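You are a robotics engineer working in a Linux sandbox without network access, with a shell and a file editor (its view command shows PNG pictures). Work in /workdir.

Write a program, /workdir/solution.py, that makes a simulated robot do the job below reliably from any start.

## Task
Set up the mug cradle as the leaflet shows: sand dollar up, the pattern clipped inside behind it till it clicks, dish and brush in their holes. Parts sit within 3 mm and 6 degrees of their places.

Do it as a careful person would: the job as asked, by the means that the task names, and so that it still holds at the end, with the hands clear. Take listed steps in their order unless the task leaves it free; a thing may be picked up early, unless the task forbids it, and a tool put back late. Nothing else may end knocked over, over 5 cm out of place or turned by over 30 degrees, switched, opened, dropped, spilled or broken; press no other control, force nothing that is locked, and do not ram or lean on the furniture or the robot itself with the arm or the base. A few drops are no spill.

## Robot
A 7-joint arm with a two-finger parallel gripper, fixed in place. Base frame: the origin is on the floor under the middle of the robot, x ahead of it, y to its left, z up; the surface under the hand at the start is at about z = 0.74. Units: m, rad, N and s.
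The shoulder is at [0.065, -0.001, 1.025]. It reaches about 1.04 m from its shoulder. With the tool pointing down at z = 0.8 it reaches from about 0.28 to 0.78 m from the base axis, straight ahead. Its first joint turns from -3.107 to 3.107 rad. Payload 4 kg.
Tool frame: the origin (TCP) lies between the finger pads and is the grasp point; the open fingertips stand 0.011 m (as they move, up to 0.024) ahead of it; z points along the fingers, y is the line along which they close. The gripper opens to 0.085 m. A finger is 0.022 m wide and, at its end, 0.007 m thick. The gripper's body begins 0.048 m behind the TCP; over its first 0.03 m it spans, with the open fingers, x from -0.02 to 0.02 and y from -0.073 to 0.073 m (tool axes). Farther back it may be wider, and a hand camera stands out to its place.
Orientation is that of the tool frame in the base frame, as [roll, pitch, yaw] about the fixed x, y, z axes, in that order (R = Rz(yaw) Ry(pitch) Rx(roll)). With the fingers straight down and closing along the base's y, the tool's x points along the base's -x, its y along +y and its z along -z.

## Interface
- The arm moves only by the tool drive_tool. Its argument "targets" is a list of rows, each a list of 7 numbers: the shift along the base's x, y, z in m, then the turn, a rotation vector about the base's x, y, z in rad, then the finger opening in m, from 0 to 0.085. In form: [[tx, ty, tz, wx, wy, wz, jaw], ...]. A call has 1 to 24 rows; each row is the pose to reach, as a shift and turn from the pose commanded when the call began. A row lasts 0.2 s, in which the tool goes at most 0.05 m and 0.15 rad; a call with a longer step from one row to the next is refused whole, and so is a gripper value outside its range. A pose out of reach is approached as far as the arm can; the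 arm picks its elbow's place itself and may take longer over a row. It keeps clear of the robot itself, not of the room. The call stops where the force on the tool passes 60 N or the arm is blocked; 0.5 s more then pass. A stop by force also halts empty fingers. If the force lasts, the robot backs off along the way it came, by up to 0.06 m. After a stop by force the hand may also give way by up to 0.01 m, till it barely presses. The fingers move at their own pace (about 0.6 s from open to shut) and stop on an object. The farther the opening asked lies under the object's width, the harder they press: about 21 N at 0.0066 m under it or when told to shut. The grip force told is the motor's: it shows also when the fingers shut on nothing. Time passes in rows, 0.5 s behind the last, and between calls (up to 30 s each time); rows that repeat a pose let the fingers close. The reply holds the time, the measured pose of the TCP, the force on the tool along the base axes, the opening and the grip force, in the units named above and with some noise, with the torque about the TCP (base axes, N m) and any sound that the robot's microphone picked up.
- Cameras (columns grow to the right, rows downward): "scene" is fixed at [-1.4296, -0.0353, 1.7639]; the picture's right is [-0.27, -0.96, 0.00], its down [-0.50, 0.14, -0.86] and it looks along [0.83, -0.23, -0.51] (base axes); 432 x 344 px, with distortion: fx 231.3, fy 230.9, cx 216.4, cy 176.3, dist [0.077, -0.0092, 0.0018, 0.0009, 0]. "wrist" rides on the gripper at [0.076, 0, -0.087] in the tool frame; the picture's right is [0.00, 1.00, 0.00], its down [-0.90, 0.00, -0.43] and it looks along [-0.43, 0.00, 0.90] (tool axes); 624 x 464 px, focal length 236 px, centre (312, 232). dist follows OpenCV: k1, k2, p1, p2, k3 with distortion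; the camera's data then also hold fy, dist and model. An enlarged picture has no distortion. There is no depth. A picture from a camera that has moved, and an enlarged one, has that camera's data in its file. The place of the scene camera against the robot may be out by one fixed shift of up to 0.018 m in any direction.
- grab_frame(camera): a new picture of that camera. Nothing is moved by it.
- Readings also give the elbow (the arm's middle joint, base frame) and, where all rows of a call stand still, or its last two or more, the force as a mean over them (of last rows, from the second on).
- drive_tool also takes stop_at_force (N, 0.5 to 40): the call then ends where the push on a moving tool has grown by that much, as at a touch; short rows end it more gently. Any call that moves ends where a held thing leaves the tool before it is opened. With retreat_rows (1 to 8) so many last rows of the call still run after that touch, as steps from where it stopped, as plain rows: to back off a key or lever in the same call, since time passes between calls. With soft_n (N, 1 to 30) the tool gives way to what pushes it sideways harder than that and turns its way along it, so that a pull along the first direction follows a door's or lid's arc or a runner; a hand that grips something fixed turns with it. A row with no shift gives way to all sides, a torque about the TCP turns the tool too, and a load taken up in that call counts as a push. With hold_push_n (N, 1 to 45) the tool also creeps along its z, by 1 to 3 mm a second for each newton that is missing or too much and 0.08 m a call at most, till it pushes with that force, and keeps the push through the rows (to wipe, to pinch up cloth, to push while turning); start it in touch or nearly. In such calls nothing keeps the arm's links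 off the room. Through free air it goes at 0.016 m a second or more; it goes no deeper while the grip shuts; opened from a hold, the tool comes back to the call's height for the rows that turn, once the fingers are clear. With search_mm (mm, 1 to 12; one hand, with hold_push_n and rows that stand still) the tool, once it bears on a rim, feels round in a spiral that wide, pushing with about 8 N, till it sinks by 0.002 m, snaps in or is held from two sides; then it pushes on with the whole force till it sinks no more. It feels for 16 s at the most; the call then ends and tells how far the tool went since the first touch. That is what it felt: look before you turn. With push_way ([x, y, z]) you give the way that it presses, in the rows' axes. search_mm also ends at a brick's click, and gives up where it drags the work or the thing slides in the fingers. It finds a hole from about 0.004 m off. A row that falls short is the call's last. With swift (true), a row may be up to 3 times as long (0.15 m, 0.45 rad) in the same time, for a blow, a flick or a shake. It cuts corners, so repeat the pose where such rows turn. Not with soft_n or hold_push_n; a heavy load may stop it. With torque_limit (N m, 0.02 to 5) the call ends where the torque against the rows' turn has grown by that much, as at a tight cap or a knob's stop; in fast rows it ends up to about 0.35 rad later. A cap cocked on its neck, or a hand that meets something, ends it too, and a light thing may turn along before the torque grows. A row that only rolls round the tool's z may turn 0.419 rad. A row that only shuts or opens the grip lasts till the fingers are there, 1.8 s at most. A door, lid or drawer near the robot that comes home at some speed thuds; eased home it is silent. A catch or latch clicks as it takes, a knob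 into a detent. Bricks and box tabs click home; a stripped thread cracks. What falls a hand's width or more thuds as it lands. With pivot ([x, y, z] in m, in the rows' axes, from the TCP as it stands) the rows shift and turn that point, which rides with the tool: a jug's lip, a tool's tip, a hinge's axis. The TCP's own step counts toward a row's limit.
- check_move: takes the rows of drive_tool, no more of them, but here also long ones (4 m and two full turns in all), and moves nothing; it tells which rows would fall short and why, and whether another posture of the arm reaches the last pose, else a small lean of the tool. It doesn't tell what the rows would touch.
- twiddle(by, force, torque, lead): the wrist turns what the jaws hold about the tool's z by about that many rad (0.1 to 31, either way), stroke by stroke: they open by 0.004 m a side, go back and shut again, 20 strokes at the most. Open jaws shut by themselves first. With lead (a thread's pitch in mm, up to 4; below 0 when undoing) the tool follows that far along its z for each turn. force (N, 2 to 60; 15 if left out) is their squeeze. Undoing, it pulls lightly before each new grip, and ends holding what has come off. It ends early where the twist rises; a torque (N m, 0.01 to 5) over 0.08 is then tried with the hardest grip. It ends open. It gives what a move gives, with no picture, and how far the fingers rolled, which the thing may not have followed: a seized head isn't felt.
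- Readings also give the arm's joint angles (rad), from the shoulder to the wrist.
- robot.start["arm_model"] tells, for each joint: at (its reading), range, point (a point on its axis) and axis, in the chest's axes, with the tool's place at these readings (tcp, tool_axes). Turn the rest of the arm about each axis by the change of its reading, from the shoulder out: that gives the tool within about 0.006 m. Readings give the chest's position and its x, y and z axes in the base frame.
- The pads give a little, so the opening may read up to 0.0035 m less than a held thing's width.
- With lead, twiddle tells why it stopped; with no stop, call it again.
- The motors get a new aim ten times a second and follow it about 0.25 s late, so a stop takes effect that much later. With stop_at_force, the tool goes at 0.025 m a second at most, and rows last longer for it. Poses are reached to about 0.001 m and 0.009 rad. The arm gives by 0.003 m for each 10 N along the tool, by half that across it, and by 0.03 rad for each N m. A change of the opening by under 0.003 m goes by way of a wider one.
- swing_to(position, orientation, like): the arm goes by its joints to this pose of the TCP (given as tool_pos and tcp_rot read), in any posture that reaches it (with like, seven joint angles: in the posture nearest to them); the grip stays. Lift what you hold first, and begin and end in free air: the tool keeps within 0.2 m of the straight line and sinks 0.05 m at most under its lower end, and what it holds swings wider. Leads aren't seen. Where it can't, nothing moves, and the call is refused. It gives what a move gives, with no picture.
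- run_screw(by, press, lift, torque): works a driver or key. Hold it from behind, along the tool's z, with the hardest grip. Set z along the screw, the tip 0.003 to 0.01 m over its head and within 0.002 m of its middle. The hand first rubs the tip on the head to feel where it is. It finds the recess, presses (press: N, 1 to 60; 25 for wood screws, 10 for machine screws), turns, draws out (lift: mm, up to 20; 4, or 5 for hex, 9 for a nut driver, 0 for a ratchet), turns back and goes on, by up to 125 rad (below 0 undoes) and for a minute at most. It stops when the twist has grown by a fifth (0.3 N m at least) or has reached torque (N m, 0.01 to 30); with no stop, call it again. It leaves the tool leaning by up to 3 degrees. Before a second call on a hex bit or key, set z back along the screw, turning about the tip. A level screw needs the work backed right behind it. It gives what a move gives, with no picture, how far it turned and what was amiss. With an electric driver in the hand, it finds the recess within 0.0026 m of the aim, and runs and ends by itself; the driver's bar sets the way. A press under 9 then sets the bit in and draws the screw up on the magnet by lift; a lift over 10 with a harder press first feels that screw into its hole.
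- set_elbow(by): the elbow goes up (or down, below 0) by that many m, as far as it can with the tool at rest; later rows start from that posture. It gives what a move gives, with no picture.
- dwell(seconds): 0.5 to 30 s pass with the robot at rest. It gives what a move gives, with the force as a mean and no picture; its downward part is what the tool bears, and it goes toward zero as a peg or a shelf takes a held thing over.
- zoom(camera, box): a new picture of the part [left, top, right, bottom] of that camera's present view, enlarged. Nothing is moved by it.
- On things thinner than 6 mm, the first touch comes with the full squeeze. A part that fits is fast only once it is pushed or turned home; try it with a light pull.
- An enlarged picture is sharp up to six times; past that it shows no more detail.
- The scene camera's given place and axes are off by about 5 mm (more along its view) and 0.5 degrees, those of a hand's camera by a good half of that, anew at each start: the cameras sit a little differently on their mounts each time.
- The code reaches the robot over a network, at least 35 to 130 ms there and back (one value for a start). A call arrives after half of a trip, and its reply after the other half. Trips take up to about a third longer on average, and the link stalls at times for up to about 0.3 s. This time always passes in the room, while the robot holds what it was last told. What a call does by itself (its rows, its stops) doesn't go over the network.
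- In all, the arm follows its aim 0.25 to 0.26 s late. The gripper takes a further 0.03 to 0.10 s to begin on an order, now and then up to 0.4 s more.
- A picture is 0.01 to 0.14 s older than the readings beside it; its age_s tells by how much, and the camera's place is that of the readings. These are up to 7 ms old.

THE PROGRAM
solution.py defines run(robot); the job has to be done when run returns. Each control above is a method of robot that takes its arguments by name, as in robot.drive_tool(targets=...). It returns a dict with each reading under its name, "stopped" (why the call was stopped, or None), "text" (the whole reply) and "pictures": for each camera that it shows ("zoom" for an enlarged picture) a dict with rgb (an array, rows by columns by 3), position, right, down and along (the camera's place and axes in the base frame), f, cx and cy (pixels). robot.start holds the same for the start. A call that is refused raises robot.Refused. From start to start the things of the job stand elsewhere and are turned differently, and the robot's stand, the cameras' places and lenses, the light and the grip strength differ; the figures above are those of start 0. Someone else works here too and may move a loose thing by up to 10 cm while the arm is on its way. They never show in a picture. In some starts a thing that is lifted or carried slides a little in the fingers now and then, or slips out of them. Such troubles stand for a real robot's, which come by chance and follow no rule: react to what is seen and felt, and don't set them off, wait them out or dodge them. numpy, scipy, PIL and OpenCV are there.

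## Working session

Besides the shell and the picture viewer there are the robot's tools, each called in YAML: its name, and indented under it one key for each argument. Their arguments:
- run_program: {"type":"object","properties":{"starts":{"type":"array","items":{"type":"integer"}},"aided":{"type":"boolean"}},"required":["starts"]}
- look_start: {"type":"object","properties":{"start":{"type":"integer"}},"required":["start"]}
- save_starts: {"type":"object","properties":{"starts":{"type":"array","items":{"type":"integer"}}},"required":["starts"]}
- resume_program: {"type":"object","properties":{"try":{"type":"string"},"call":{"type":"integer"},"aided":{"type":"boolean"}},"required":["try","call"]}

Start 0 reads:
t: 0.0
tool_pos: [0.124, 0.3552, 1.0932]
tcp_rot: [3.142, 0.0, -3.141]
contact_force: [-0.8, 0.6, 0.2]
wrist_torque: [0.0, -0.03, 0.02]
opening: 0.0854
grip_force: 0.0
joint angles: [1.386, 0.117, -0.003, 1.581, 0.0, 1.443, 1.752]
elbow: [0.0764, 0.0475, 1.4416]
chest position: [-0.0001, -0.0, 1.0248]
chest axes: [[1.0, 0.0, 0.0], [0.0, 1.0, 0.0], [0.0, 0.0, 1.0]]
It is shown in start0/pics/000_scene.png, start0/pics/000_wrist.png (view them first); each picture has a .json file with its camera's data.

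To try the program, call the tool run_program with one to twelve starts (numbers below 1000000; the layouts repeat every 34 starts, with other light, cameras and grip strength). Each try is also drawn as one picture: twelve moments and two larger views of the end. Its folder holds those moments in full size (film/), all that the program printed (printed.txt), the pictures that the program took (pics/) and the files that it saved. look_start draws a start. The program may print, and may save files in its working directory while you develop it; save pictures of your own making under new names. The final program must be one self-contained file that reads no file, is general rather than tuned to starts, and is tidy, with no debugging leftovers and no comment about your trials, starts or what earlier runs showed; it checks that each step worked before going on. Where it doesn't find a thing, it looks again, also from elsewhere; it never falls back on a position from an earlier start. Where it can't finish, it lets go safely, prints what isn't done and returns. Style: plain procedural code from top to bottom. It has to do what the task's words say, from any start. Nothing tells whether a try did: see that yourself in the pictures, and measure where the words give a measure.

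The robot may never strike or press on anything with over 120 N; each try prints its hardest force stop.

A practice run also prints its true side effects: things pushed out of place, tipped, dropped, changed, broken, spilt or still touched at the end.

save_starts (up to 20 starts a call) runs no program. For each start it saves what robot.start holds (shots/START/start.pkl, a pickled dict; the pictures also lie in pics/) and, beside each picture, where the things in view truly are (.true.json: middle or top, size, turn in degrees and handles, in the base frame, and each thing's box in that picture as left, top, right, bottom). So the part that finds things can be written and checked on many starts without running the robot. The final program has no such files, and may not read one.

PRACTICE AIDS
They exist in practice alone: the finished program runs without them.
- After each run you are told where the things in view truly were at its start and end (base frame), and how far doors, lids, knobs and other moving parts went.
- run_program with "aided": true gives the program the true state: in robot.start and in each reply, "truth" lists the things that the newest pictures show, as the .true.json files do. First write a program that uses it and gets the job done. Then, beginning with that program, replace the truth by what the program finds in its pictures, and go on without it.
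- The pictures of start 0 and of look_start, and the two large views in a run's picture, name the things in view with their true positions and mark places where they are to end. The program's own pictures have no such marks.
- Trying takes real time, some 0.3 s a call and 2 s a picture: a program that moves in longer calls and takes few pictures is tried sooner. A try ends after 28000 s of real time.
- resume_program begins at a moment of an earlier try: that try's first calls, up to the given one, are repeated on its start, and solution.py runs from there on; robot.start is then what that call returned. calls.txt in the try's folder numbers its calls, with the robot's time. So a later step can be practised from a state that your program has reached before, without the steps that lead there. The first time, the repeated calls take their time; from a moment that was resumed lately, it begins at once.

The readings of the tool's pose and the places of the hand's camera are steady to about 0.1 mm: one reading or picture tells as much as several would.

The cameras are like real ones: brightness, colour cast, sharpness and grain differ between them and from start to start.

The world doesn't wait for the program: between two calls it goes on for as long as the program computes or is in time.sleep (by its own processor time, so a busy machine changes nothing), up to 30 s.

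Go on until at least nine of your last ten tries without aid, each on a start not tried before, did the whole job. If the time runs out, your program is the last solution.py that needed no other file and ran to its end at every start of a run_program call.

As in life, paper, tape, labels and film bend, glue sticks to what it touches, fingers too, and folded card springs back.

```bash
cd /workdir; ls -laR . | head -50; cat start0/pics/*.json; nproc; python3 -c "import cv2, scipy, numpy; print(cv2.__version__, scipy.__version__, numpy.__version__)"; pip list 2>/dev/null
```

```text
.:
total 16
drwxr-xr-x  4 agent agent 4096 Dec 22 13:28 .
drwxr-xr-x 22 root  root  4096 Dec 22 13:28 ..
drwxr-xr-x  2 agent agent 4096 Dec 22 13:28 pics
drwxr-xr-x  3 agent agent 4096 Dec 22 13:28 start0

./pics:
total 8
drwxr-xr-x 2 agent agent 4096 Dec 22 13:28 .
drwxr-xr-x 4 agent agent 4096 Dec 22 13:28 ..

./start0:
total 12
drwxr-xr-x 3 agent agent 4096 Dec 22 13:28 .
drwxr-xr-x 4 agent agent 4096 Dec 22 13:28 ..
drwxr-xr-x 2 agent agent 4096 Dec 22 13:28 pics

./start0/pics:
total 588
drwxr-xr-x 2 agent agent   4096 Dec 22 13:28 .
drwxr-xr-x 3 agent agent   4096 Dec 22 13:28 ..
-rw-r--r-- 1 agent agent    278 Jan  1  1970 000_scene.json
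-rw-r--r-- 1 agent agent 201465 Jan  1  1970 000_scene.png
-rw-r--r-- 1 agent agent    194 Jan  1  1970 000_wrist.json
-rw-r--r-- 1 agent agent 378566 Jan  1  1970 000_wrist.png
{"position": [-1.4296, -0.0353, 1.7639], "right": [-0.2672, -0.9636, 0.0], "down": [-0.4957, 0.1375, -0.8575], "along": [0.8263, -0.2291, -0.5144], "f": 231.3, "cx": 216.4, "cy": 176.3, "fy": 230.9, "dist": [0.077, -0.0092, 0.0018, 0.0009, 0], "model": "radial", "age_s": 0.051}{"position": [0.0483, 0.3545, 1.1804], "right": [-0.0013, 1.0, 0.0019], "down": [0.9021, 0.0004, 0.4316], "along": [0.4316, 0.0023, -0.9021], "f": 235.8, "cx": 312.0, "cy": 232.0, "age_s": 0.03}2
4.12.0 1.16.1 2.3.5
```

View /workdir/start0/pics/000_scene.png

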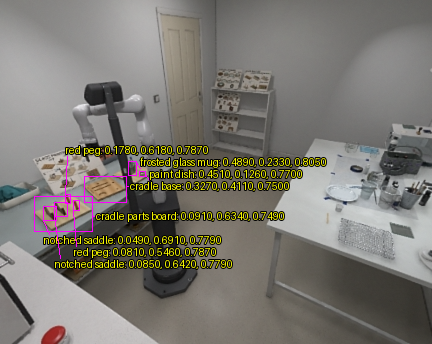

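View /workdir/start0/pics/000_wrist.png

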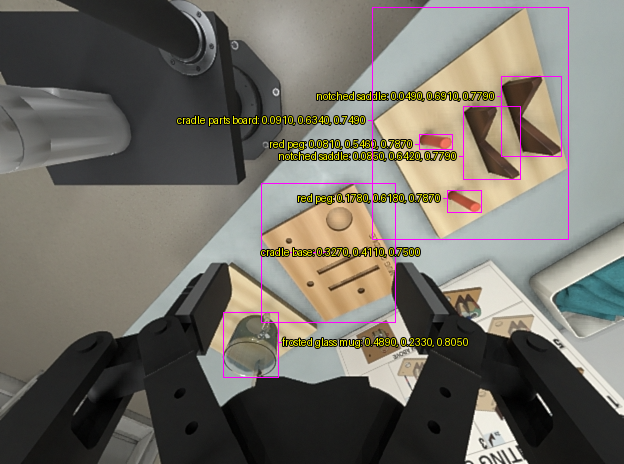

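save_starts:
  starts: [0,1,2,3,4,5,6,7,8,9,10,11,12,13,14,15,16,17,18,19]

```text
shots/0: start.pkl, pics/000_scene.true.json, pics/000_wrist.true.json
shots/1: start.pkl, pics/000_scene.true.json, pics/000_wrist.true.json
shots/2: start.pkl, pics/000_scene.true.json, pics/000_wrist.true.json
shots/3: start.pkl, pics/000_scene.true.json, pics/000_wrist.true.json
shots/4: start.pkl, pics/000_scene.true.json, pics/000_wrist.true.json
shots/5: start.pkl, pics/000_scene.true.json, pics/000_wrist.true.json
shots/6: start.pkl, pics/000_scene.true.json, pics/000_wrist.true.json
shots/7: start.pkl, pics/000_scene.true.json, pics/000_wrist.true.json
shots/8: start.pkl, pics/000_scene.true.json, pics/000_wrist.true.json
shots/9: start.pkl, pics/000_scene.true.json, pics/000_wrist.true.json
shots/10: start.pkl, pics/000_scene.true.json, pics/000_wrist.true.json
shots/11: start.pkl, pics/000_scene.true.json, pics/000_wrist.true.json
shots/12: start.pkl, pics/000_scene.true.json, pics/000_wrist.true.json
shots/13: start.pkl, pics/000_scene.true.json, pics/000_wrist.true.json
shots/14: start.pkl, pics/000_scene.true.json, pics/000_wrist.true.json
shots/15: start.pkl, pics/000_scene.true.json, pics/000_wrist.true.json
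shots/16: start.pkl, pics/000_scene.true.json, pics/000_wrist.true.json
shots/17: start.pkl, pics/000_scene.true.json, pics/000_wrist.true.json
shots/18: start.pkl, pics/000_scene.true.json, pics/000_wrist.true.json
shots/19: start.pkl, pics/000_scene.true.json, pics/000_wrist.true.json
```

save_starts:
  starts: [20,21,22,23,24,25,26,27,28,29,30,31,32,33]

```text
shots/20: start.pkl, pics/000_scene.true.json, pics/000_wrist.true.json
shots/21: start.pkl, pics/000_scene.true.json, pics/000_wrist.true.json
shots/22: start.pkl, pics/000_scene.true.json, pics/000_wrist.true.json
shots/23: start.pkl, pics/000_scene.true.json, pics/000_wrist.true.json
shots/24: start.pkl, pics/000_scene.true.json, pics/000_wrist.true.json
shots/25: start.pkl, pics/000_scene.true.json, pics/000_wrist.true.json
shots/26: start.pkl, pics/000_scene.true.json, pics/000_wrist.true.json
shots/27: start.pkl, pics/000_scene.true.json, pics/000_wrist.true.json
shots/28: start.pkl, pics/000_scene.true.json, pics/000_wrist.true.json
shots/29: start.pkl, pics/000_scene.true.json, pics/000_wrist.true.json
shots/30: start.pkl, pics/000_scene.true.json, pics/000_wrist.true.json
shots/31: start.pkl, pics/000_scene.true.json, pics/000_wrist.true.json
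shots/32: start.pkl, pics/000_scene.true.json, pics/000_wrist.true.json
shots/33: start.pkl, pics/000_scene.true.json, pics/000_wrist.true.json
```

```bash
cd /workdir; ls shots/0 shots/0/pics; cat shots/0/pics/*.true.json; python3 -c "
import pickle
d=pickle.load(open('shots/0/start.pkl','rb'))
for k,v in d.items():
    if k!='pictures': print(k,v)
for c,p in d['pictures'].items():
    print(c,{k:v for k,v in p.items() if k!='rgb'})
"
```

```text
shots/0:
pics
start.pkl

shots/0/pics:
000_scene.json
000_scene.png
000_scene.true.json
000_wrist.json
000_wrist.png
000_wrist.true.json
{"time_s": 0.0, "things": [{"name": "cradle base", "centre": [0.327, 0.411, 0.75], "size": [0.27, 0.21, 0.02], "yaw": -150.0, "tilt": 0, "foot_top_z": [0.74, 0.76], "box": [84, 176, 126, 202]}, {"name": "notched saddle", "centre": [0.049, 0.691, 0.779], "size": [0.012, 0.12, 0.067], "yaw": -54.0, "tilt": 0, "foot_top_z": [0.746, 0.813], "box": [43, 206, 56, 220]}, {"name": "red peg", "centre": [0.081, 0.546, 0.787], "size": [0.016, 0.016, 0.083], "yaw": -54.0, "tilt": 0, "foot_top_z": [0.746, 0.829], "box": [73, 200, 79, 210]}, {"name": "notched saddle", "centre": [0.085, 0.642, 0.779], "size": [0.012, 0.12, 0.067], "yaw": -54.0, "tilt": 0, "foot_top_z": [0.746, 0.813], "box": [54, 202, 67, 216]}, {"name": "red peg", "centre": [0.178, 0.618, 0.787], "size": [0.016, 0.016, 0.083], "yaw": -54.0, "tilt": 0, "foot_top_z": [0.746, 0.829], "box": [65, 194, 70, 203]}, {"name": "frosted glass mug", "centre": [0.489, 0.233, 0.805], "size": [0.153, 0.112, 0.094], "yaw": -25.0, "tilt": 0, "foot_top_z": [0.758, 0.852], "box": [128, 161, 136, 175]}, {"name": "paint dish", "centre": [0.451, 0.126, 0.77], "size": [0.05, 0.05, 0.024], "yaw": -45.0, "tilt": 0, "foot_top_z": [0.758, 0.782], "box": [139, 171,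 145, 176]}, {"name": "cradle parts board", "centre": [0.091, 0.634, 0.749], "size": [0.24, 0.27, 0.018], "yaw": -54.0, "tilt": 0, "foot_top_z": [0.74, 0.758], "box": [34, 196, 92, 231]}]}{"time_s": 0.0, "things": [{"name": "cradle base", "centre": [0.327, 0.411, 0.75], "size": [0.27, 0.21, 0.02], "yaw": -150.0, "tilt": 0, "foot_top_z": [0.74, 0.76], "box": [261, 183, 395, 322]}, {"name": "notched saddle", "centre": [0.049, 0.691, 0.779], "size": [0.012, 0.12, 0.067], "yaw": -54.0, "tilt": 0, "foot_top_z": [0.746, 0.813], "box": [501, 76, 561, 156]}, {"name": "red peg", "centre": [0.081, 0.546, 0.787], "size": [0.016, 0.016, 0.083], "yaw": -54.0, "tilt": 0, "foot_top_z": [0.746, 0.829], "box": [419, 134, 452, 149]}, {"name": "notched saddle", "centre": [0.085, 0.642, 0.779], "size": [0.012, 0.12, 0.067], "yaw": -54.0, "tilt": 0, "foot_top_z": [0.746, 0.813], "box": [463, 106, 520, 179]}, {"name": "red peg", "centre": [0.178, 0.618, 0.787], "size": [0.016, 0.016, 0.083], "yaw": -54.0, "tilt": 0, "foot_top_z": [0.746, 0.829], "box": [447, 190, 481, 212]}, {"name": "frosted glass mug", "centre": [0.489, 0.233, 0.805], "size": [0.153, 0.112, 0.094], "yaw": -25.0, "tilt": 0, "foot_top_z": [0.758, 0.852], "box": [223, 312, 278, 377]}, {"name": "paint dish", "centre": [0.451, 0.126, 0.77], "size": [0.05, 0.05, 0.024], "yaw": -45.0, "tilt": 0, "foot_top_z": [0.758, 0.782]}, {"name": "cradle parts board", "centre": [0.091, 0.634, 0.749], "size": [0.24, 0.27, 0.018], "yaw": -54.0, "tilt": 0, "foot_top_z": [0.74, 0.758], "box": [372, 7, 568, 239]}]}stopped None
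text t: 0.0
tool_pos: [0.124, 0.3552, 1.0932]
tcp_rot: [3.142, 0.0, -3.141]
contact_force: [-0.8, 0.6, 0.2]
wrist_torque: [0.0, -0.03, 0.02]
opening: 0.0854
grip_force: 0.0
joint angles: [1.386, 0.117, -0.003, 1.581, 0.0, 1.443, 1.752]
elbow: [0.0764, 0.0475, 1.4416]
chest position: [-0.0001, -0.0, 1.0248]
chest axes: [[1.0, 0.0, 0.0], [0.0, 1.0, 0.0], [0.0, 0.0, 1.0]]
t 0.0
tool_pos [0.124, 0.3552, 1.0932]
tcp_rot [3.142, 0.0, -3.141]
contact_force [-0.8, 0.6, 0.2]
wrist_torque [0.0, -0.03, 0.02]
opening 0.0854
grip_force 0.0
joint angles [1.386, 0.117, -0.003, 1.581, 0.0, 1.443, 1.752]
elbow [0.0764, 0.0475, 1.4416]
chest position [-0.0001, -0.0, 1.0248]
chest axes [[1.0, 0.0, 0.0], [0.0, 1.0, 0.0], [0.0, 0.0, 1.0]]
arm_model {'at': [1.38509, 0.11694, -0.00401, 1.58109, 0.00035, 1.44339, 1.75231], 'range': [[-3.05433, 3.05433], [-2.19911, 2.19911], [-3.05433, 3.05433], [0.03491, 2.53073], [-3.05433, 3.05433], [-2.04204, 2.04204], [-3.05433, 3.05433]], 'point': [[0.06, 0.0, -0.1284], [0.0653, -0.001, 0.0], [0.0761, 0.022, 0.2089], [0.0743, 0.0473, 0.4179], [0.1054, 0.2517, 0.3914], [0.1242, 0.3551, 0.378], [0.124, 0.3552, 0.2105]], 'axis': [[0.0, 0.0, 1.0], [-0.9828, 0.1846, 0.0], [-0.0215, -0.1147, -0.9932], [-0.9835, 0.1807, 0.0005], [-0.1791, -0.9756, 0.127], [-0.9836, 0.1806, 0.0001], [0.0001, -0.0001, 1.0]], 'slides': [False, False, False, False, False, False, False], 'tcp': [0.124, 0.3552, 0.0685], 'tool_axes': [[-1.0, 0.0001, 0.0001], [0.0001, 1.0, 0.0001], [-0.0001, 0.0001, -1.0]]}
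scene {'position': array([-1.4296, -0.0353,  1.7639]), 'right': array([-0.2672, -0.9636,  0.    ]), 'down': array([-0.4957,  0.1375, -0.8575]), 'along': array([ 0.8263, -0.2291, -0.5144]), 'f': 231.3, 'cx': 216.4, 'cy': 176.3, 'fy': 230.9, 'dist': array([ 0.077 , -0.0092,  0.0018,  0.0009,  0.    ]), 'model': 'radial', 'age_s': 0.051}
wrist {'position': array([0.0483, 0.3545, 1.1804]), 'right': array([-0.0013,  1.    ,  0.0019]), 'down': array([9.021e-01, 4.000e-04, 4.316e-01]), 'along': array([ 0.4316,  0.0023, -0.9021]), 'f': 235.8, 'cx': 312.0, 'cy': 232.0, 'age_s': 0.03}
```

```bash
cd /workdir; python3 -c "
import pickle,json
for s in range(34):
    d=pickle.load(open(f'shots/{s}/start.pkl','rb'))
    print(s,d['tool_pos'],d['tcp_rot'],d['pictures']['scene']['position'], d['pictures']['wrist']['f'])
    seen={}
    for c in ('scene','wrist'):
        t=json.load(open(f'shots/{s}/pics/000_{c}.true.json'))
        if s==0: print(type(t))
"
python3 -c "
from PIL import Image
for k in range(3):
    W=Image.new('RGB',(624*3,464*4))
    for i in range(12):
        s=k*12+i
        if s<34: W.paste(Image.open(f'shots/{s}/pics/000_wrist.png'),(624*(i%3),464*(i//3)))
    W.save(f'pics/w{k}.png')
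W=Image.new('RGB',(432*4,344*3))
for i in range(12):
    W.paste(Image.open(f'shots/{i}/pics/000_scene.png'),(432*(i%4),344*(i//4)))
W.save('pics/s0.png')
"
```

```text
0 [0.124, 0.3552, 1.0932] [3.142, 0.0, -3.141] [-1.4296 -0.0353  1.7639] 235.8
<class 'dict'>
<class 'dict'>
1 [0.462, -0.213, 1.0503] [-3.142, 0.0, -3.142] [-0.5412 -1.4239  2.2258] 235.8
2 [0.3065, 0.3429, 1.0259] [3.141, 0.0, -3.141] [-0.8994 -2.4229  2.092 ] 235.8
3 [0.0836, 0.4364, 1.0145] [-3.142, 0.0, -3.142] [ 0.705  -2.4487  2.2068] 235.8
4 [-0.0266, 0.3752, 1.0696] [-3.142, 0.0, -3.141] [ 0.3903 -1.3771  2.2606] 235.8
5 [0.4287, 0.3403, 1.0662] [3.14, 0.002, -3.141] [ 0.8761 -1.6729  1.8963] 235.8
6 [0.3089, 0.291, 1.013] [3.142, 0.0, -3.141] [ 0.4168 -2.0451  2.2198] 235.8
7 [0.4924, -0.1543, 1.0655] [3.141, 0.0, 3.142] [-0.1373  0.9399  2.1682] 235.8
8 [0.0334, 0.4585, 1.0445] [-3.142, 0.0, 3.141] [-0.3288  0.5445  2.2672] 235.8
9 [0.3769, -0.2192, 0.9892] [3.141, 0.0, -3.142] [-0.2234  0.7501  2.258 ] 235.8
10 [0.3063, 0.3432, 1.0527] [3.141, 0.0, 3.142] [-1.0268  0.6217  1.7681] 235.8
11 [0.0651, 0.4553, 0.9933] [-3.141, 0.0, 3.141] [ 0.7561 -2.0446  1.9285] 235.8
12 [0.4817, 0.1619, 0.9912] [-3.142, 0.0, -3.142] [-1.0733  0.0289  2.1679] 235.8
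13 [0.2726, 0.3703, 1.0563] [-3.141, 0.0, -3.141] [ 0.4617 -1.5032  2.2186] 235.8
14 [-0.0034, 0.442, 1.0584] [-3.141, 0.0, 3.141] [ 0.7078 -1.8178  1.7678] 235.8
15 [0.0374, 0.3747, 1.0652] [3.141, 0.0, 3.141] [ 1.1077 -2.3659  2.1344] 235.8
16 [0.415, 0.198, 1.0432] [-3.142, 0.0, 3.142] [-1.2412 -0.0485  1.9854] 235.8
17 [0.2514, 0.3848, 1.062] [3.142, 0.0, -3.142] [ 0.8065 -1.3212  2.117 ] 235.8
18 [0.2133, 0.425, 1.0053] [3.141, 0.0, -3.141] [-0.6371  0.9236  1.8697] 235.8
19 [0.0777, 0.4534, 1.047] [3.141, 0.0, -3.142] [ 0.682  -1.2111  2.3122] 235.8
20 [0.0546, 0.4671, 1.0156] [3.142, 0.0, 3.142] [ 0.8465 -1.1212  2.2749] 235.8
21 [0.3279, 0.3221, 1.0025] [-3.141, 0.0, 3.142] [ 0.8742 -1.4183  2.1019] 235.8
22 [0.1407, 0.4378, 1.0564] [3.142, 0.0, 3.141] [-0.8266  0.4765  2.149 ] 235.8
23 [0.107, 0.4099, 1.0855] [3.142, 0.0, -3.142] [ 0.7626 -1.4173  2.1804] 235.8
24 [0.1967, 0.4155, 1.034] [3.141, 0.0, -3.142] [ 0.6447 -1.389   2.2282] 235.8
25 [0.239, 0.3927, 1.0406] [3.141, 0.0, -3.141] [ 0.9038 -1.1435  2.2847] 235.8
26 [0.072, 0.4541, 1.0669] [-3.142, 0.0, 3.141] [ 0.5271 -1.7936  1.763 ] 235.8
27 [0.4673, 0.2772, 1.0166] [3.141, 0.0, 3.141] [ 0.8917 -1.1551  2.2589] 235.8
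28 [0.2964, 0.3515, 1.0756] [3.141, 0.0, 3.141] [ 0.7642 -1.6349  2.0126] 235.8
29 [0.3409, 0.3007, 1.0397] [-3.141, 0.0, 3.142] [ 0.8359 -1.4866  2.0369] 235.8
30 [0.3334, 0.2654, 1.0308] [-3.141, 0.0, 3.141] [ 0.6822 -1.2346  2.3055] 235.8
31 [0.2262, 0.4002, 1.0736] [-3.141, 0.0, 3.142] [-0.6291  0.5576  2.1328] 235.8
32 [0.4175, 0.193, 1.0509] [-3.142, 0.0, -3.142] [-0.7102  0.7894  1.8731] 235.8
33 [0.2456, 0.4253, 0.9972] [3.141, 0.0, 3.141] [ 0.5796 -1.8935  1.7628] 235.8
```

View /workdir/pics/w0.png

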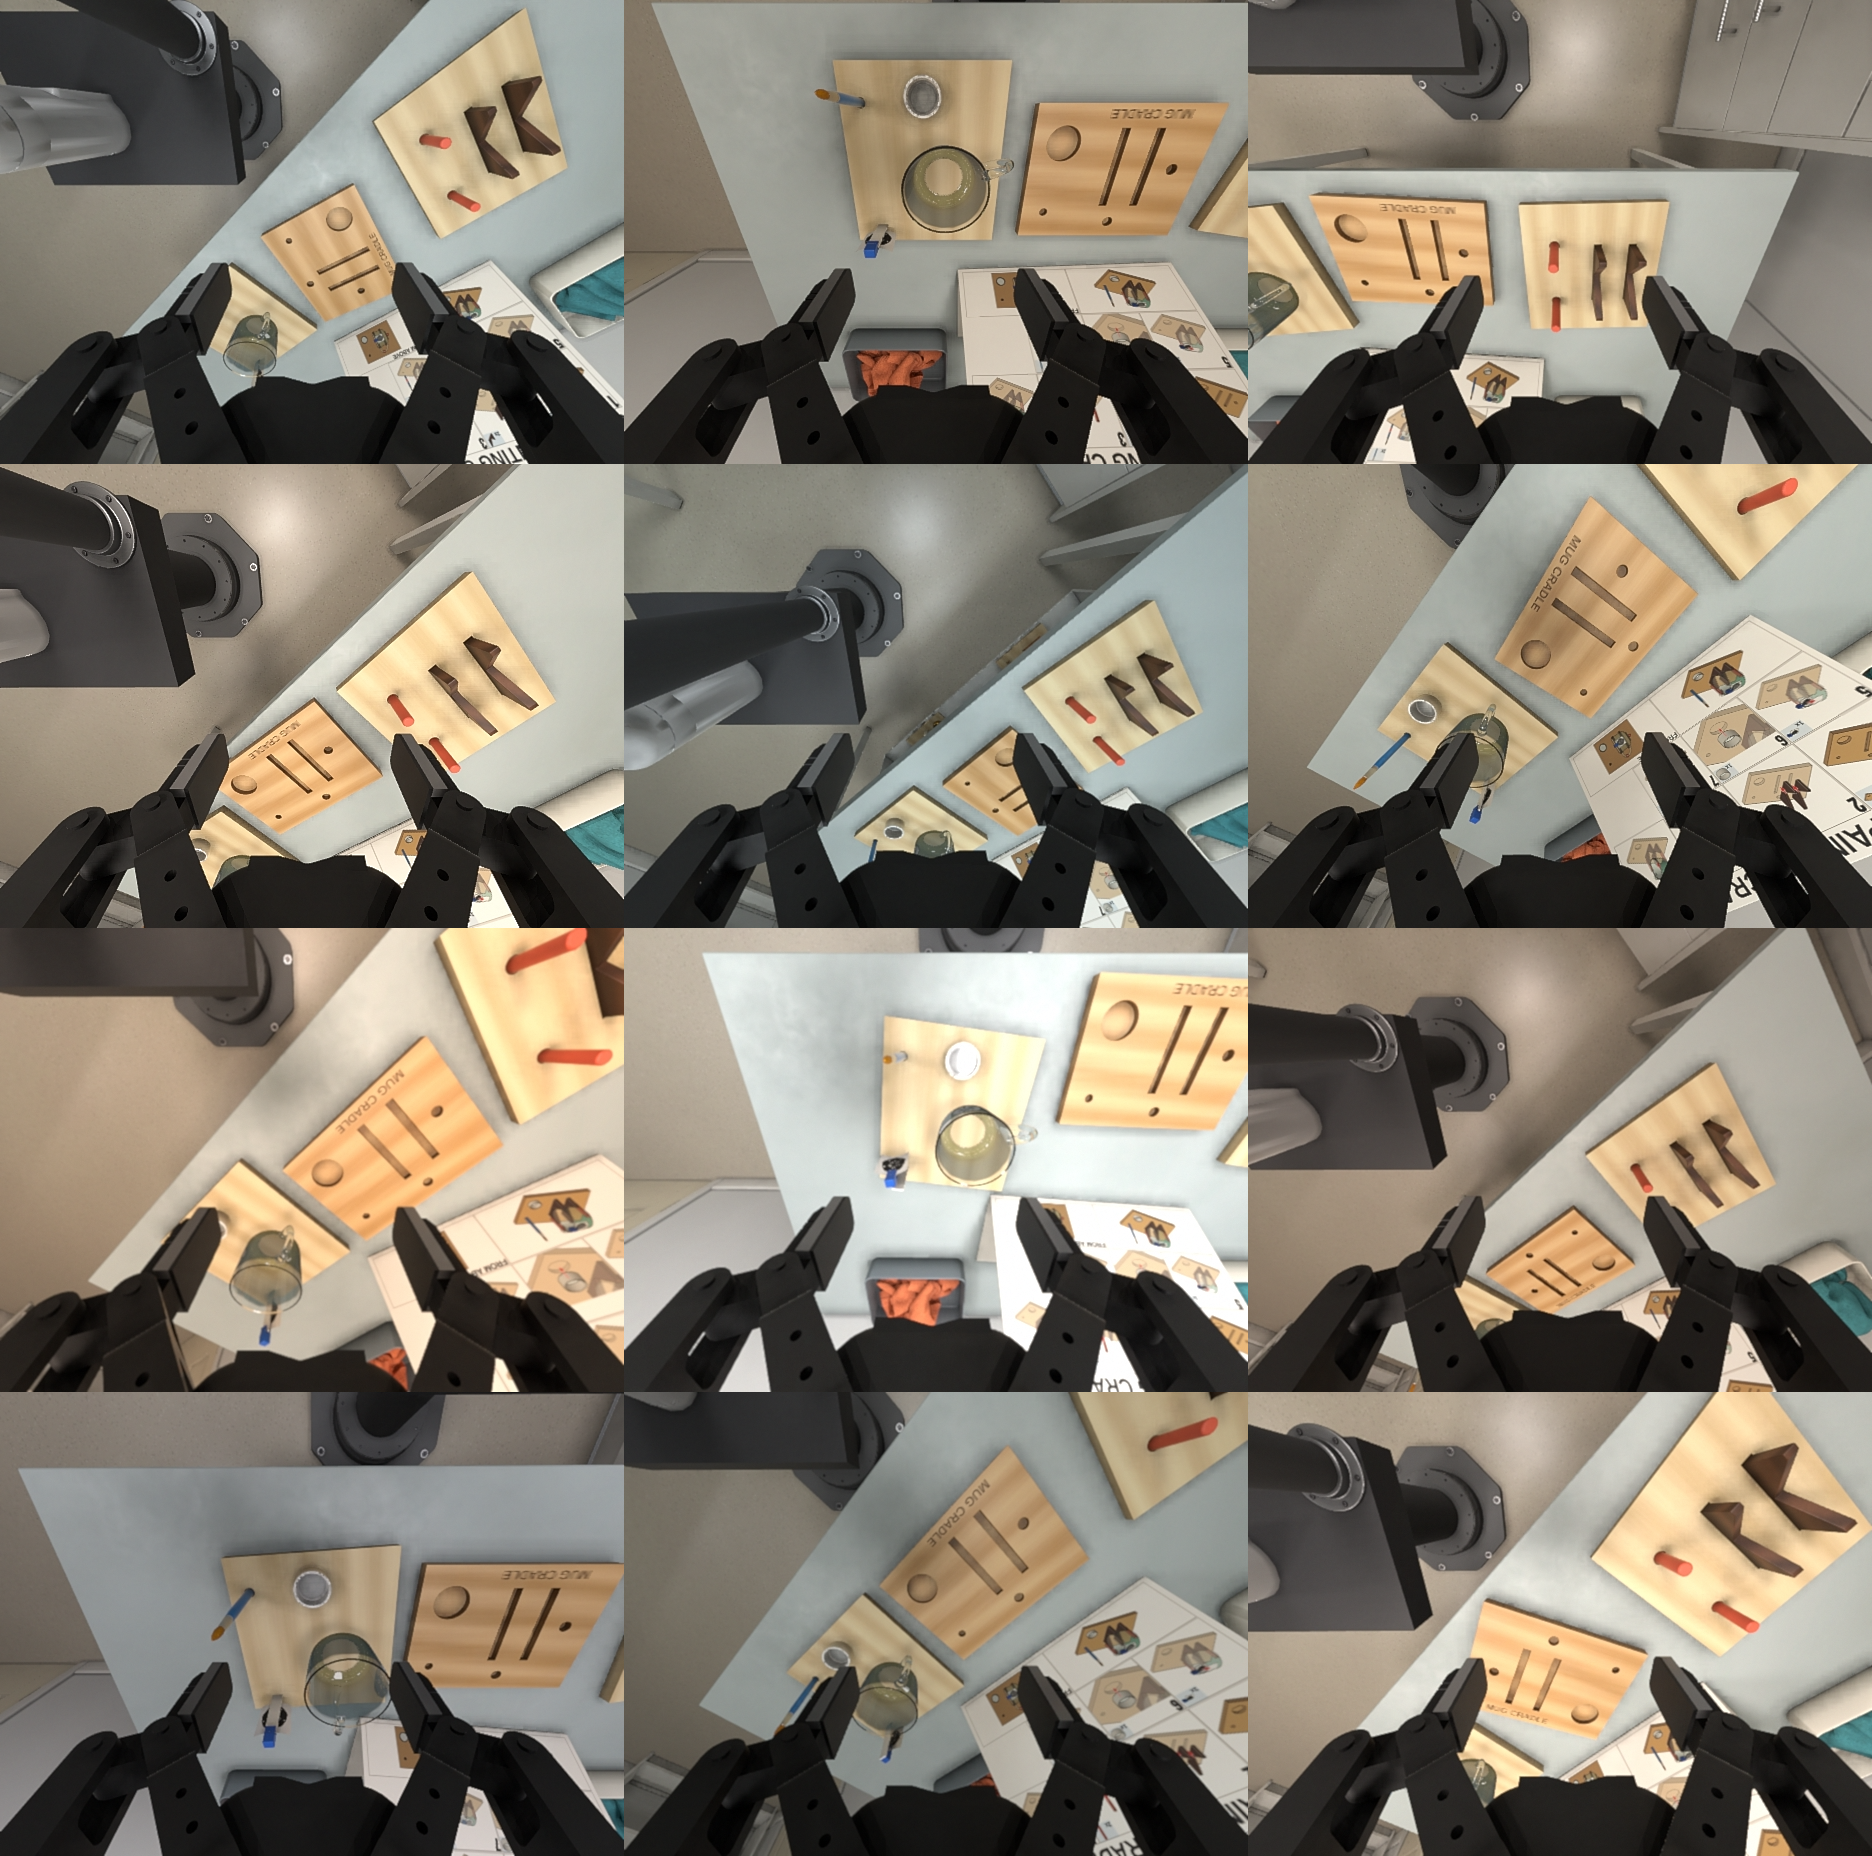

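View /workdir/pics/s0.png

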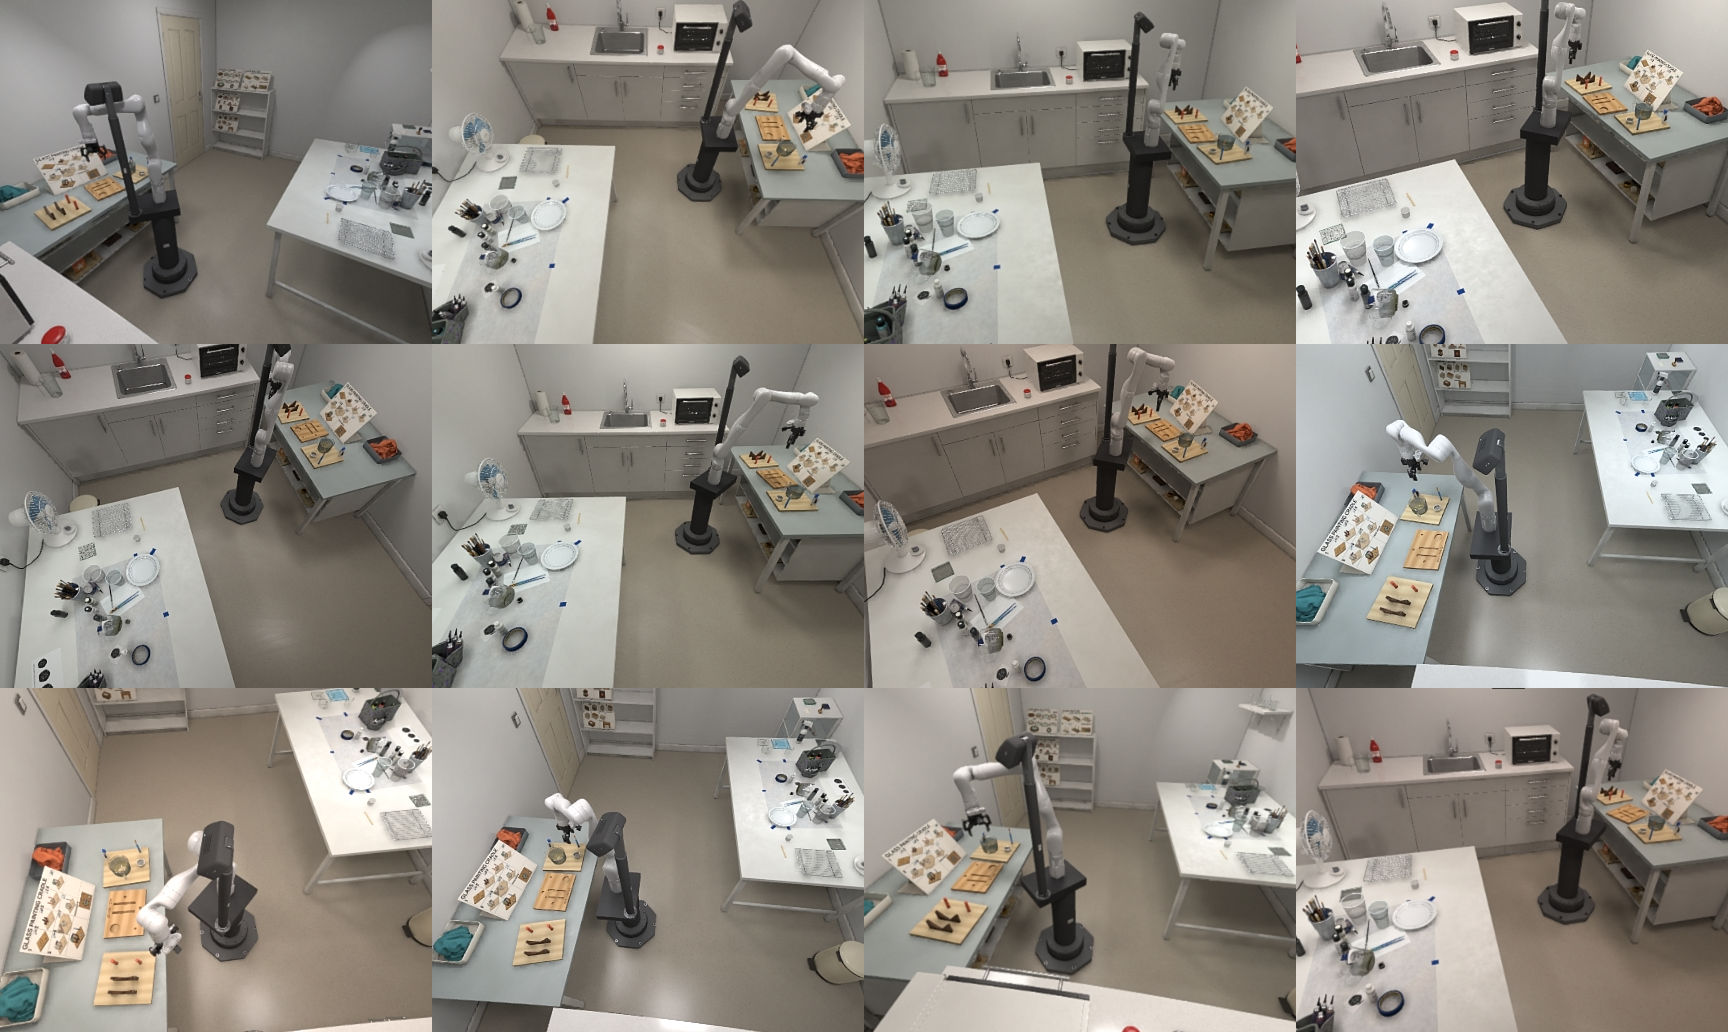

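```bash
cd /workdir; python3 -c "
import pickle,json
for s in range(34):
    seen={}
    for c in ('scene','wrist'):
        t=json.load(open(f'shots/{s}/pics/000_{c}.true.json'))
        for x in t['things']:
            seen[(x['name'],tuple(x['centre']))]=x
    if s<6:
      print(s)
      for k,x in sorted(seen.items()):
        print('  ',{a:b for a,b in x.items() if a!='box'})
"
```

```text
0
   {'name': 'cradle base', 'centre': [0.327, 0.411, 0.75], 'size': [0.27, 0.21, 0.02], 'yaw': -150.0, 'tilt': 0, 'foot_top_z': [0.74, 0.76]}
   {'name': 'cradle parts board', 'centre': [0.091, 0.634, 0.749], 'size': [0.24, 0.27, 0.018], 'yaw': -54.0, 'tilt': 0, 'foot_top_z': [0.74, 0.758]}
   {'name': 'frosted glass mug', 'centre': [0.489, 0.233, 0.805], 'size': [0.153, 0.112, 0.094], 'yaw': -25.0, 'tilt': 0, 'foot_top_z': [0.758, 0.852]}
   {'name': 'notched saddle', 'centre': [0.049, 0.691, 0.779], 'size': [0.012, 0.12, 0.067], 'yaw': -54.0, 'tilt': 0, 'foot_top_z': [0.746, 0.813]}
   {'name': 'notched saddle', 'centre': [0.085, 0.642, 0.779], 'size': [0.012, 0.12, 0.067], 'yaw': -54.0, 'tilt': 0, 'foot_top_z': [0.746, 0.813]}
   {'name': 'paint dish', 'centre': [0.451, 0.126, 0.77], 'size': [0.05, 0.05, 0.024], 'yaw': -45.0, 'tilt': 0, 'foot_top_z': [0.758, 0.782]}
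   {'name': 'red peg', 'centre': [0.081, 0.546, 0.787], 'size': [0.016, 0.016, 0.083], 'yaw': -54.0, 'tilt': 0, 'foot_top_z': [0.746, 0.829]}
   {'name': 'red peg', 'centre': [0.178, 0.618, 0.787], 'size': [0.016, 0.016, 0.083], 'yaw': -54.0, 'tilt': 0, 'foot_top_z': [0.746, 0.829]}
1
   {'name': 'chubby blue brush', 'centre': [0.363, -0.32, 0.821], 'size': [0.012, 0.012, 0.15], 'yaw': -90.0, 'tilt': 0, 'foot_top_z': [0.746, 0.896]}
   {'name': 'cradle base', 'centre': [0.468, 0.07, 0.75], 'size': [0.27, 0.21, 0.02], 'yaw': -90.0, 'tilt': 0, 'foot_top_z': [0.74, 0.76]}
   {'name': 'frosted glass mug', 'centre': [0.461, -0.181, 0.805], 'size': [0.153, 0.112, 0.094], 'yaw': -70.0, 'tilt': 0, 'foot_top_z': [0.758, 0.852]}
   {'name': 'leaflet', 'centre': [0.743, 0.046, 0.873], 'size': [0.42, 0.193, 0.265], 'yaw': -88.0, 'tilt': 0, 'foot_top_z': [0.74, 1.005]}
   {'name': 'mug board', 'centre': [0.448, -0.23, 0.789], 'size': [0.24, 0.27, 0.098], 'yaw': -90.0, 'tilt': 0, 'foot_top_z': [0.74, 0.838]}
   {'name': 'notched saddle', 'centre': [0.45, 0.405, 0.779], 'size': [0.012, 0.12, 0.067], 'yaw': -99.0, 'tilt': 0, 'foot_top_z': [0.746, 0.813]}
   {'name': 'notched saddle', 'centre': [0.459, 0.465, 0.779], 'size': [0.012, 0.12, 0.067], 'yaw': -99.0, 'tilt': 0, 'foot_top_z': [0.746, 0.813]}
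   {'name': 'paint dish', 'centre': [0.358, -0.23, 0.77], 'size': [0.05, 0.05, 0.024], 'yaw': -90.0, 'tilt': 0, 'foot_top_z': [0.758, 0.782]}
   {'name': 'pattern clip', 'centre': [0.555, -0.305, 0.816], 'size': [0.056, 0.024, 0.08], 'yaw': -90.0, 'tilt': 6, 'foot_top_z': [0.775, 0.857]}
2
   {'name': 'chubby blue brush', 'centre': [0.422, -0.318, 0.821], 'size': [0.012, 0.012, 0.15], 'yaw': -84.0, 'tilt': 0, 'foot_top_z': [0.746, 0.896]}
   {'name': 'cradle base', 'centre': [0.443, 0.082, 0.75], 'size': [0.27, 0.21, 0.02], 'yaw': -93.0, 'tilt': 0, 'foot_top_z': [0.74, 0.76]}
   {'name': 'cradle parts board', 'centre': [0.48, 0.399, 0.749], 'size': [0.24, 0.27, 0.018], 'yaw': -89.0, 'tilt': 0, 'foot_top_z': [0.74, 0.758]}
   {'name': 'frosted glass mug', 'centre': [0.504, -0.169, 0.805], 'size': [0.153, 0.112, 0.094], 'yaw': -64.0, 'tilt': 0, 'foot_top_z': [0.758, 0.852]}
   {'name': 'notched saddle', 'centre': [0.478, 0.469, 0.779], 'size': [0.012, 0.12, 0.067], 'yaw': -89.0, 'tilt': 0, 'foot_top_z': [0.746, 0.813]}
   {'name': 'notched saddle', 'centre': [0.479, 0.409, 0.779], 'size': [0.012, 0.12, 0.067], 'yaw': -89.0, 'tilt': 0, 'foot_top_z': [0.746, 0.813]}
   {'name': 'paint dish', 'centre': [0.407, -0.229, 0.77], 'size': [0.05, 0.05, 0.024], 'yaw': -84.0, 'tilt': 0, 'foot_top_z': [0.758, 0.782]}
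   {'name': 'pattern clip', 'centre': [0.612, -0.282, 0.816], 'size': [0.056, 0.024, 0.08], 'yaw': -84.0, 'tilt': 6, 'foot_top_z': [0.775, 0.857]}
   {'name': 'red peg', 'centre': [0.421, 0.332, 0.787], 'size': [0.016, 0.016, 0.083], 'yaw': -89.0, 'tilt': 0, 'foot_top_z': [0.746, 0.829]}
   {'name': 'red peg', 'centre': [0.541, 0.335, 0.787], 'size': [0.016, 0.016, 0.083], 'yaw': -89.0, 'tilt': 0, 'foot_top_z': [0.746, 0.829]}
3
   {'name': 'chubby blue brush', 'centre': [0.612, 0.113, 0.821], 'size': [0.012, 0.012, 0.15], 'yaw': -51.0, 'tilt': 0, 'foot_top_z': [0.746, 0.896]}
   {'name': 'cradle base', 'centre': [0.347, 0.404, 0.75], 'size': [0.27, 0.21, 0.02], 'yaw': -51.0, 'tilt': 0, 'foot_top_z': [0.74, 0.76]}
   {'name': 'cradle parts board', 'centre': [0.173, 0.658, 0.749], 'size': [0.24, 0.27, 0.018], 'yaw': -44.0, 'tilt': 0, 'foot_top_z': [0.74, 0.758]}
   {'name': 'frosted glass mug', 'centre': [0.602, 0.282, 0.805], 'size': [0.153, 0.112, 0.094], 'yaw': -31.0, 'tilt': 0, 'foot_top_z': [0.758, 0.852]}
   {'name': 'notched saddle', 'centre': [0.123, 0.707, 0.779], 'size': [0.012, 0.12, 0.067], 'yaw': -44.0, 'tilt': 0, 'foot_top_z': [0.746, 0.813]}
   {'name': 'notched saddle', 'centre': [0.166, 0.665, 0.779], 'size': [0.012, 0.12, 0.067], 'yaw': -44.0, 'tilt': 0, 'foot_top_z': [0.746, 0.813]}
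   {'name': 'paint dish', 'centre': [0.552, 0.18, 0.77], 'size': [0.05, 0.05, 0.024], 'yaw': -51.0, 'tilt': 0, 'foot_top_z': [0.758, 0.782]}
   {'name': 'pattern clip', 'centre': [0.753, 0.244, 0.816], 'size': [0.056, 0.024, 0.08], 'yaw': -51.0, 'tilt': 6, 'foot_top_z': [0.775, 0.857]}
   {'name': 'red peg', 'centre': [0.178, 0.569, 0.787], 'size': [0.016, 0.016, 0.083], 'yaw': -44.0, 'tilt': 0, 'foot_top_z': [0.746, 0.829]}
   {'name': 'red peg', 'centre': [0.262, 0.655, 0.787], 'size': [0.016, 0.016, 0.083], 'yaw': -44.0, 'tilt': 0, 'foot_top_z': [0.746, 0.829]}
4
   {'name': 'chubby blue brush', 'centre': [0.521, 0.213, 0.821], 'size': [0.012, 0.012, 0.15], 'yaw': -44.0, 'tilt': 0, 'foot_top_z': [0.746, 0.896]}
   {'name': 'cradle base', 'centre': [0.332, 0.561, 0.75], 'size': [0.27, 0.21, 0.02], 'yaw': -132.0, 'tilt': 0, 'foot_top_z': [0.74, 0.76]}
   {'name': 'frosted glass mug', 'centre': [0.489, 0.38, 0.805], 'size': [0.153, 0.112, 0.094], 'yaw': -24.0, 'tilt': 0, 'foot_top_z': [0.758, 0.852]}
   {'name': 'notched saddle', 'centre': [0.056, 0.773, 0.779], 'size': [0.012, 0.12, 0.067], 'yaw': -49.0, 'tilt': 0, 'foot_top_z': [0.746, 0.813]}
   {'name': 'notched saddle', 'centre': [0.096, 0.728, 0.779], 'size': [0.012, 0.12, 0.067], 'yaw': -49.0, 'tilt': 0, 'foot_top_z': [0.746, 0.813]}
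   {'name': 'paint dish', 'centre': [0.452, 0.272, 0.77], 'size': [0.05, 0.05, 0.024], 'yaw': -44.0, 'tilt': 0, 'foot_top_z': [0.758, 0.782]}
   {'name': 'pattern clip', 'centre': [0.643, 0.361, 0.816], 'size': [0.056, 0.024, 0.08], 'yaw': -44.0, 'tilt': 6, 'foot_top_z': [0.775, 0.857]}
   {'name': 'red peg', 'centre': [0.1, 0.632, 0.787], 'size': [0.016, 0.016, 0.083], 'yaw': -49.0, 'tilt': 0, 'foot_top_z': [0.746, 0.829]}
   {'name': 'red peg', 'centre': [0.19, 0.711, 0.787], 'size': [0.016, 0.016, 0.083], 'yaw': -49.0, 'tilt': 0, 'foot_top_z': [0.746, 0.829]}
5
   {'name': 'chubby blue brush', 'centre': [0.628, 0.033, 0.821], 'size': [0.012, 0.012, 0.15], 'yaw': -45.0, 'tilt': 0, 'foot_top_z': [0.746, 0.896]}
   {'name': 'cradle base', 'centre': [0.419, 0.391, 0.75], 'size': [0.27, 0.21, 0.02], 'yaw': -35.0, 'tilt': 0, 'foot_top_z': [0.74, 0.76]}
   {'name': 'frosted glass mug', 'centre': [0.599, 0.201, 0.805], 'size': [0.153, 0.112, 0.094], 'yaw': -25.0, 'tilt': 0, 'foot_top_z': [0.758, 0.852]}
   {'name': 'leaflet', 'centre': [0.617, 0.576, 0.873], 'size': [0.42, 0.193, 0.265], 'yaw': -45.0, 'tilt': 0, 'foot_top_z': [0.74, 1.005]}
   {'name': 'mug board', 'centre': [0.624, 0.157, 0.789], 'size': [0.24, 0.27, 0.098], 'yaw': -45.0, 'tilt': 0, 'foot_top_z': [0.74, 0.838]}
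   {'name': 'notched saddle', 'centre': [0.117, 0.628, 0.779], 'size': [0.012, 0.12, 0.067], 'yaw': -39.0, 'tilt': 0, 'foot_top_z': [0.746, 0.813]}
   {'name': 'notched saddle', 'centre': [0.164, 0.59, 0.779], 'size': [0.012, 0.12, 0.067], 'yaw': -39.0, 'tilt': 0, 'foot_top_z': [0.746, 0.813]}
   {'name': 'paint dish', 'centre': [0.561, 0.093, 0.77], 'size': [0.05, 0.05, 0.024], 'yaw': -45.0, 'tilt': 0, 'foot_top_z': [0.758, 0.782]}
   {'name': 'pattern clip', 'centre': [0.753, 0.18, 0.816], 'size': [0.056, 0.024, 0.08], 'yaw': -45.0, 'tilt': 6, 'foot_top_z': [0.775, 0.857]}
   {'name': 'red peg', 'centre': [0.26, 0.59, 0.787], 'size': [0.016, 0.016, 0.083], 'yaw': -39.0, 'tilt': 0, 'foot_top_z': [0.746, 0.829]}
```

look_start:
  start: 1

```text
t: 0.0
tool_pos: [0.462, -0.213, 1.0503]
tcp_rot: [-3.142, 0.0, -3.142]
contact_force: [-0.3, 0.2, -0.4]
wrist_torque: [0.05, -0.01, -0.02]
opening: 0.085
grip_force: 0.1
joint angles: [-0.052, 0.391, 0.658, 1.424, -0.239, 1.407, -2.428]
elbow: [0.2242, -0.0151, 1.4109]
chest position: [-0.0001, 0.0, 1.0248]
chest axes: [[1.0, 0.0004, 0.0], [-0.0004, 1.0, 0.0], [0.0, 0.0, 1.0]]
pictures: runs/003_start1/pics/000_scene.png, runs/003_start1/pics/000_wrist.png
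```

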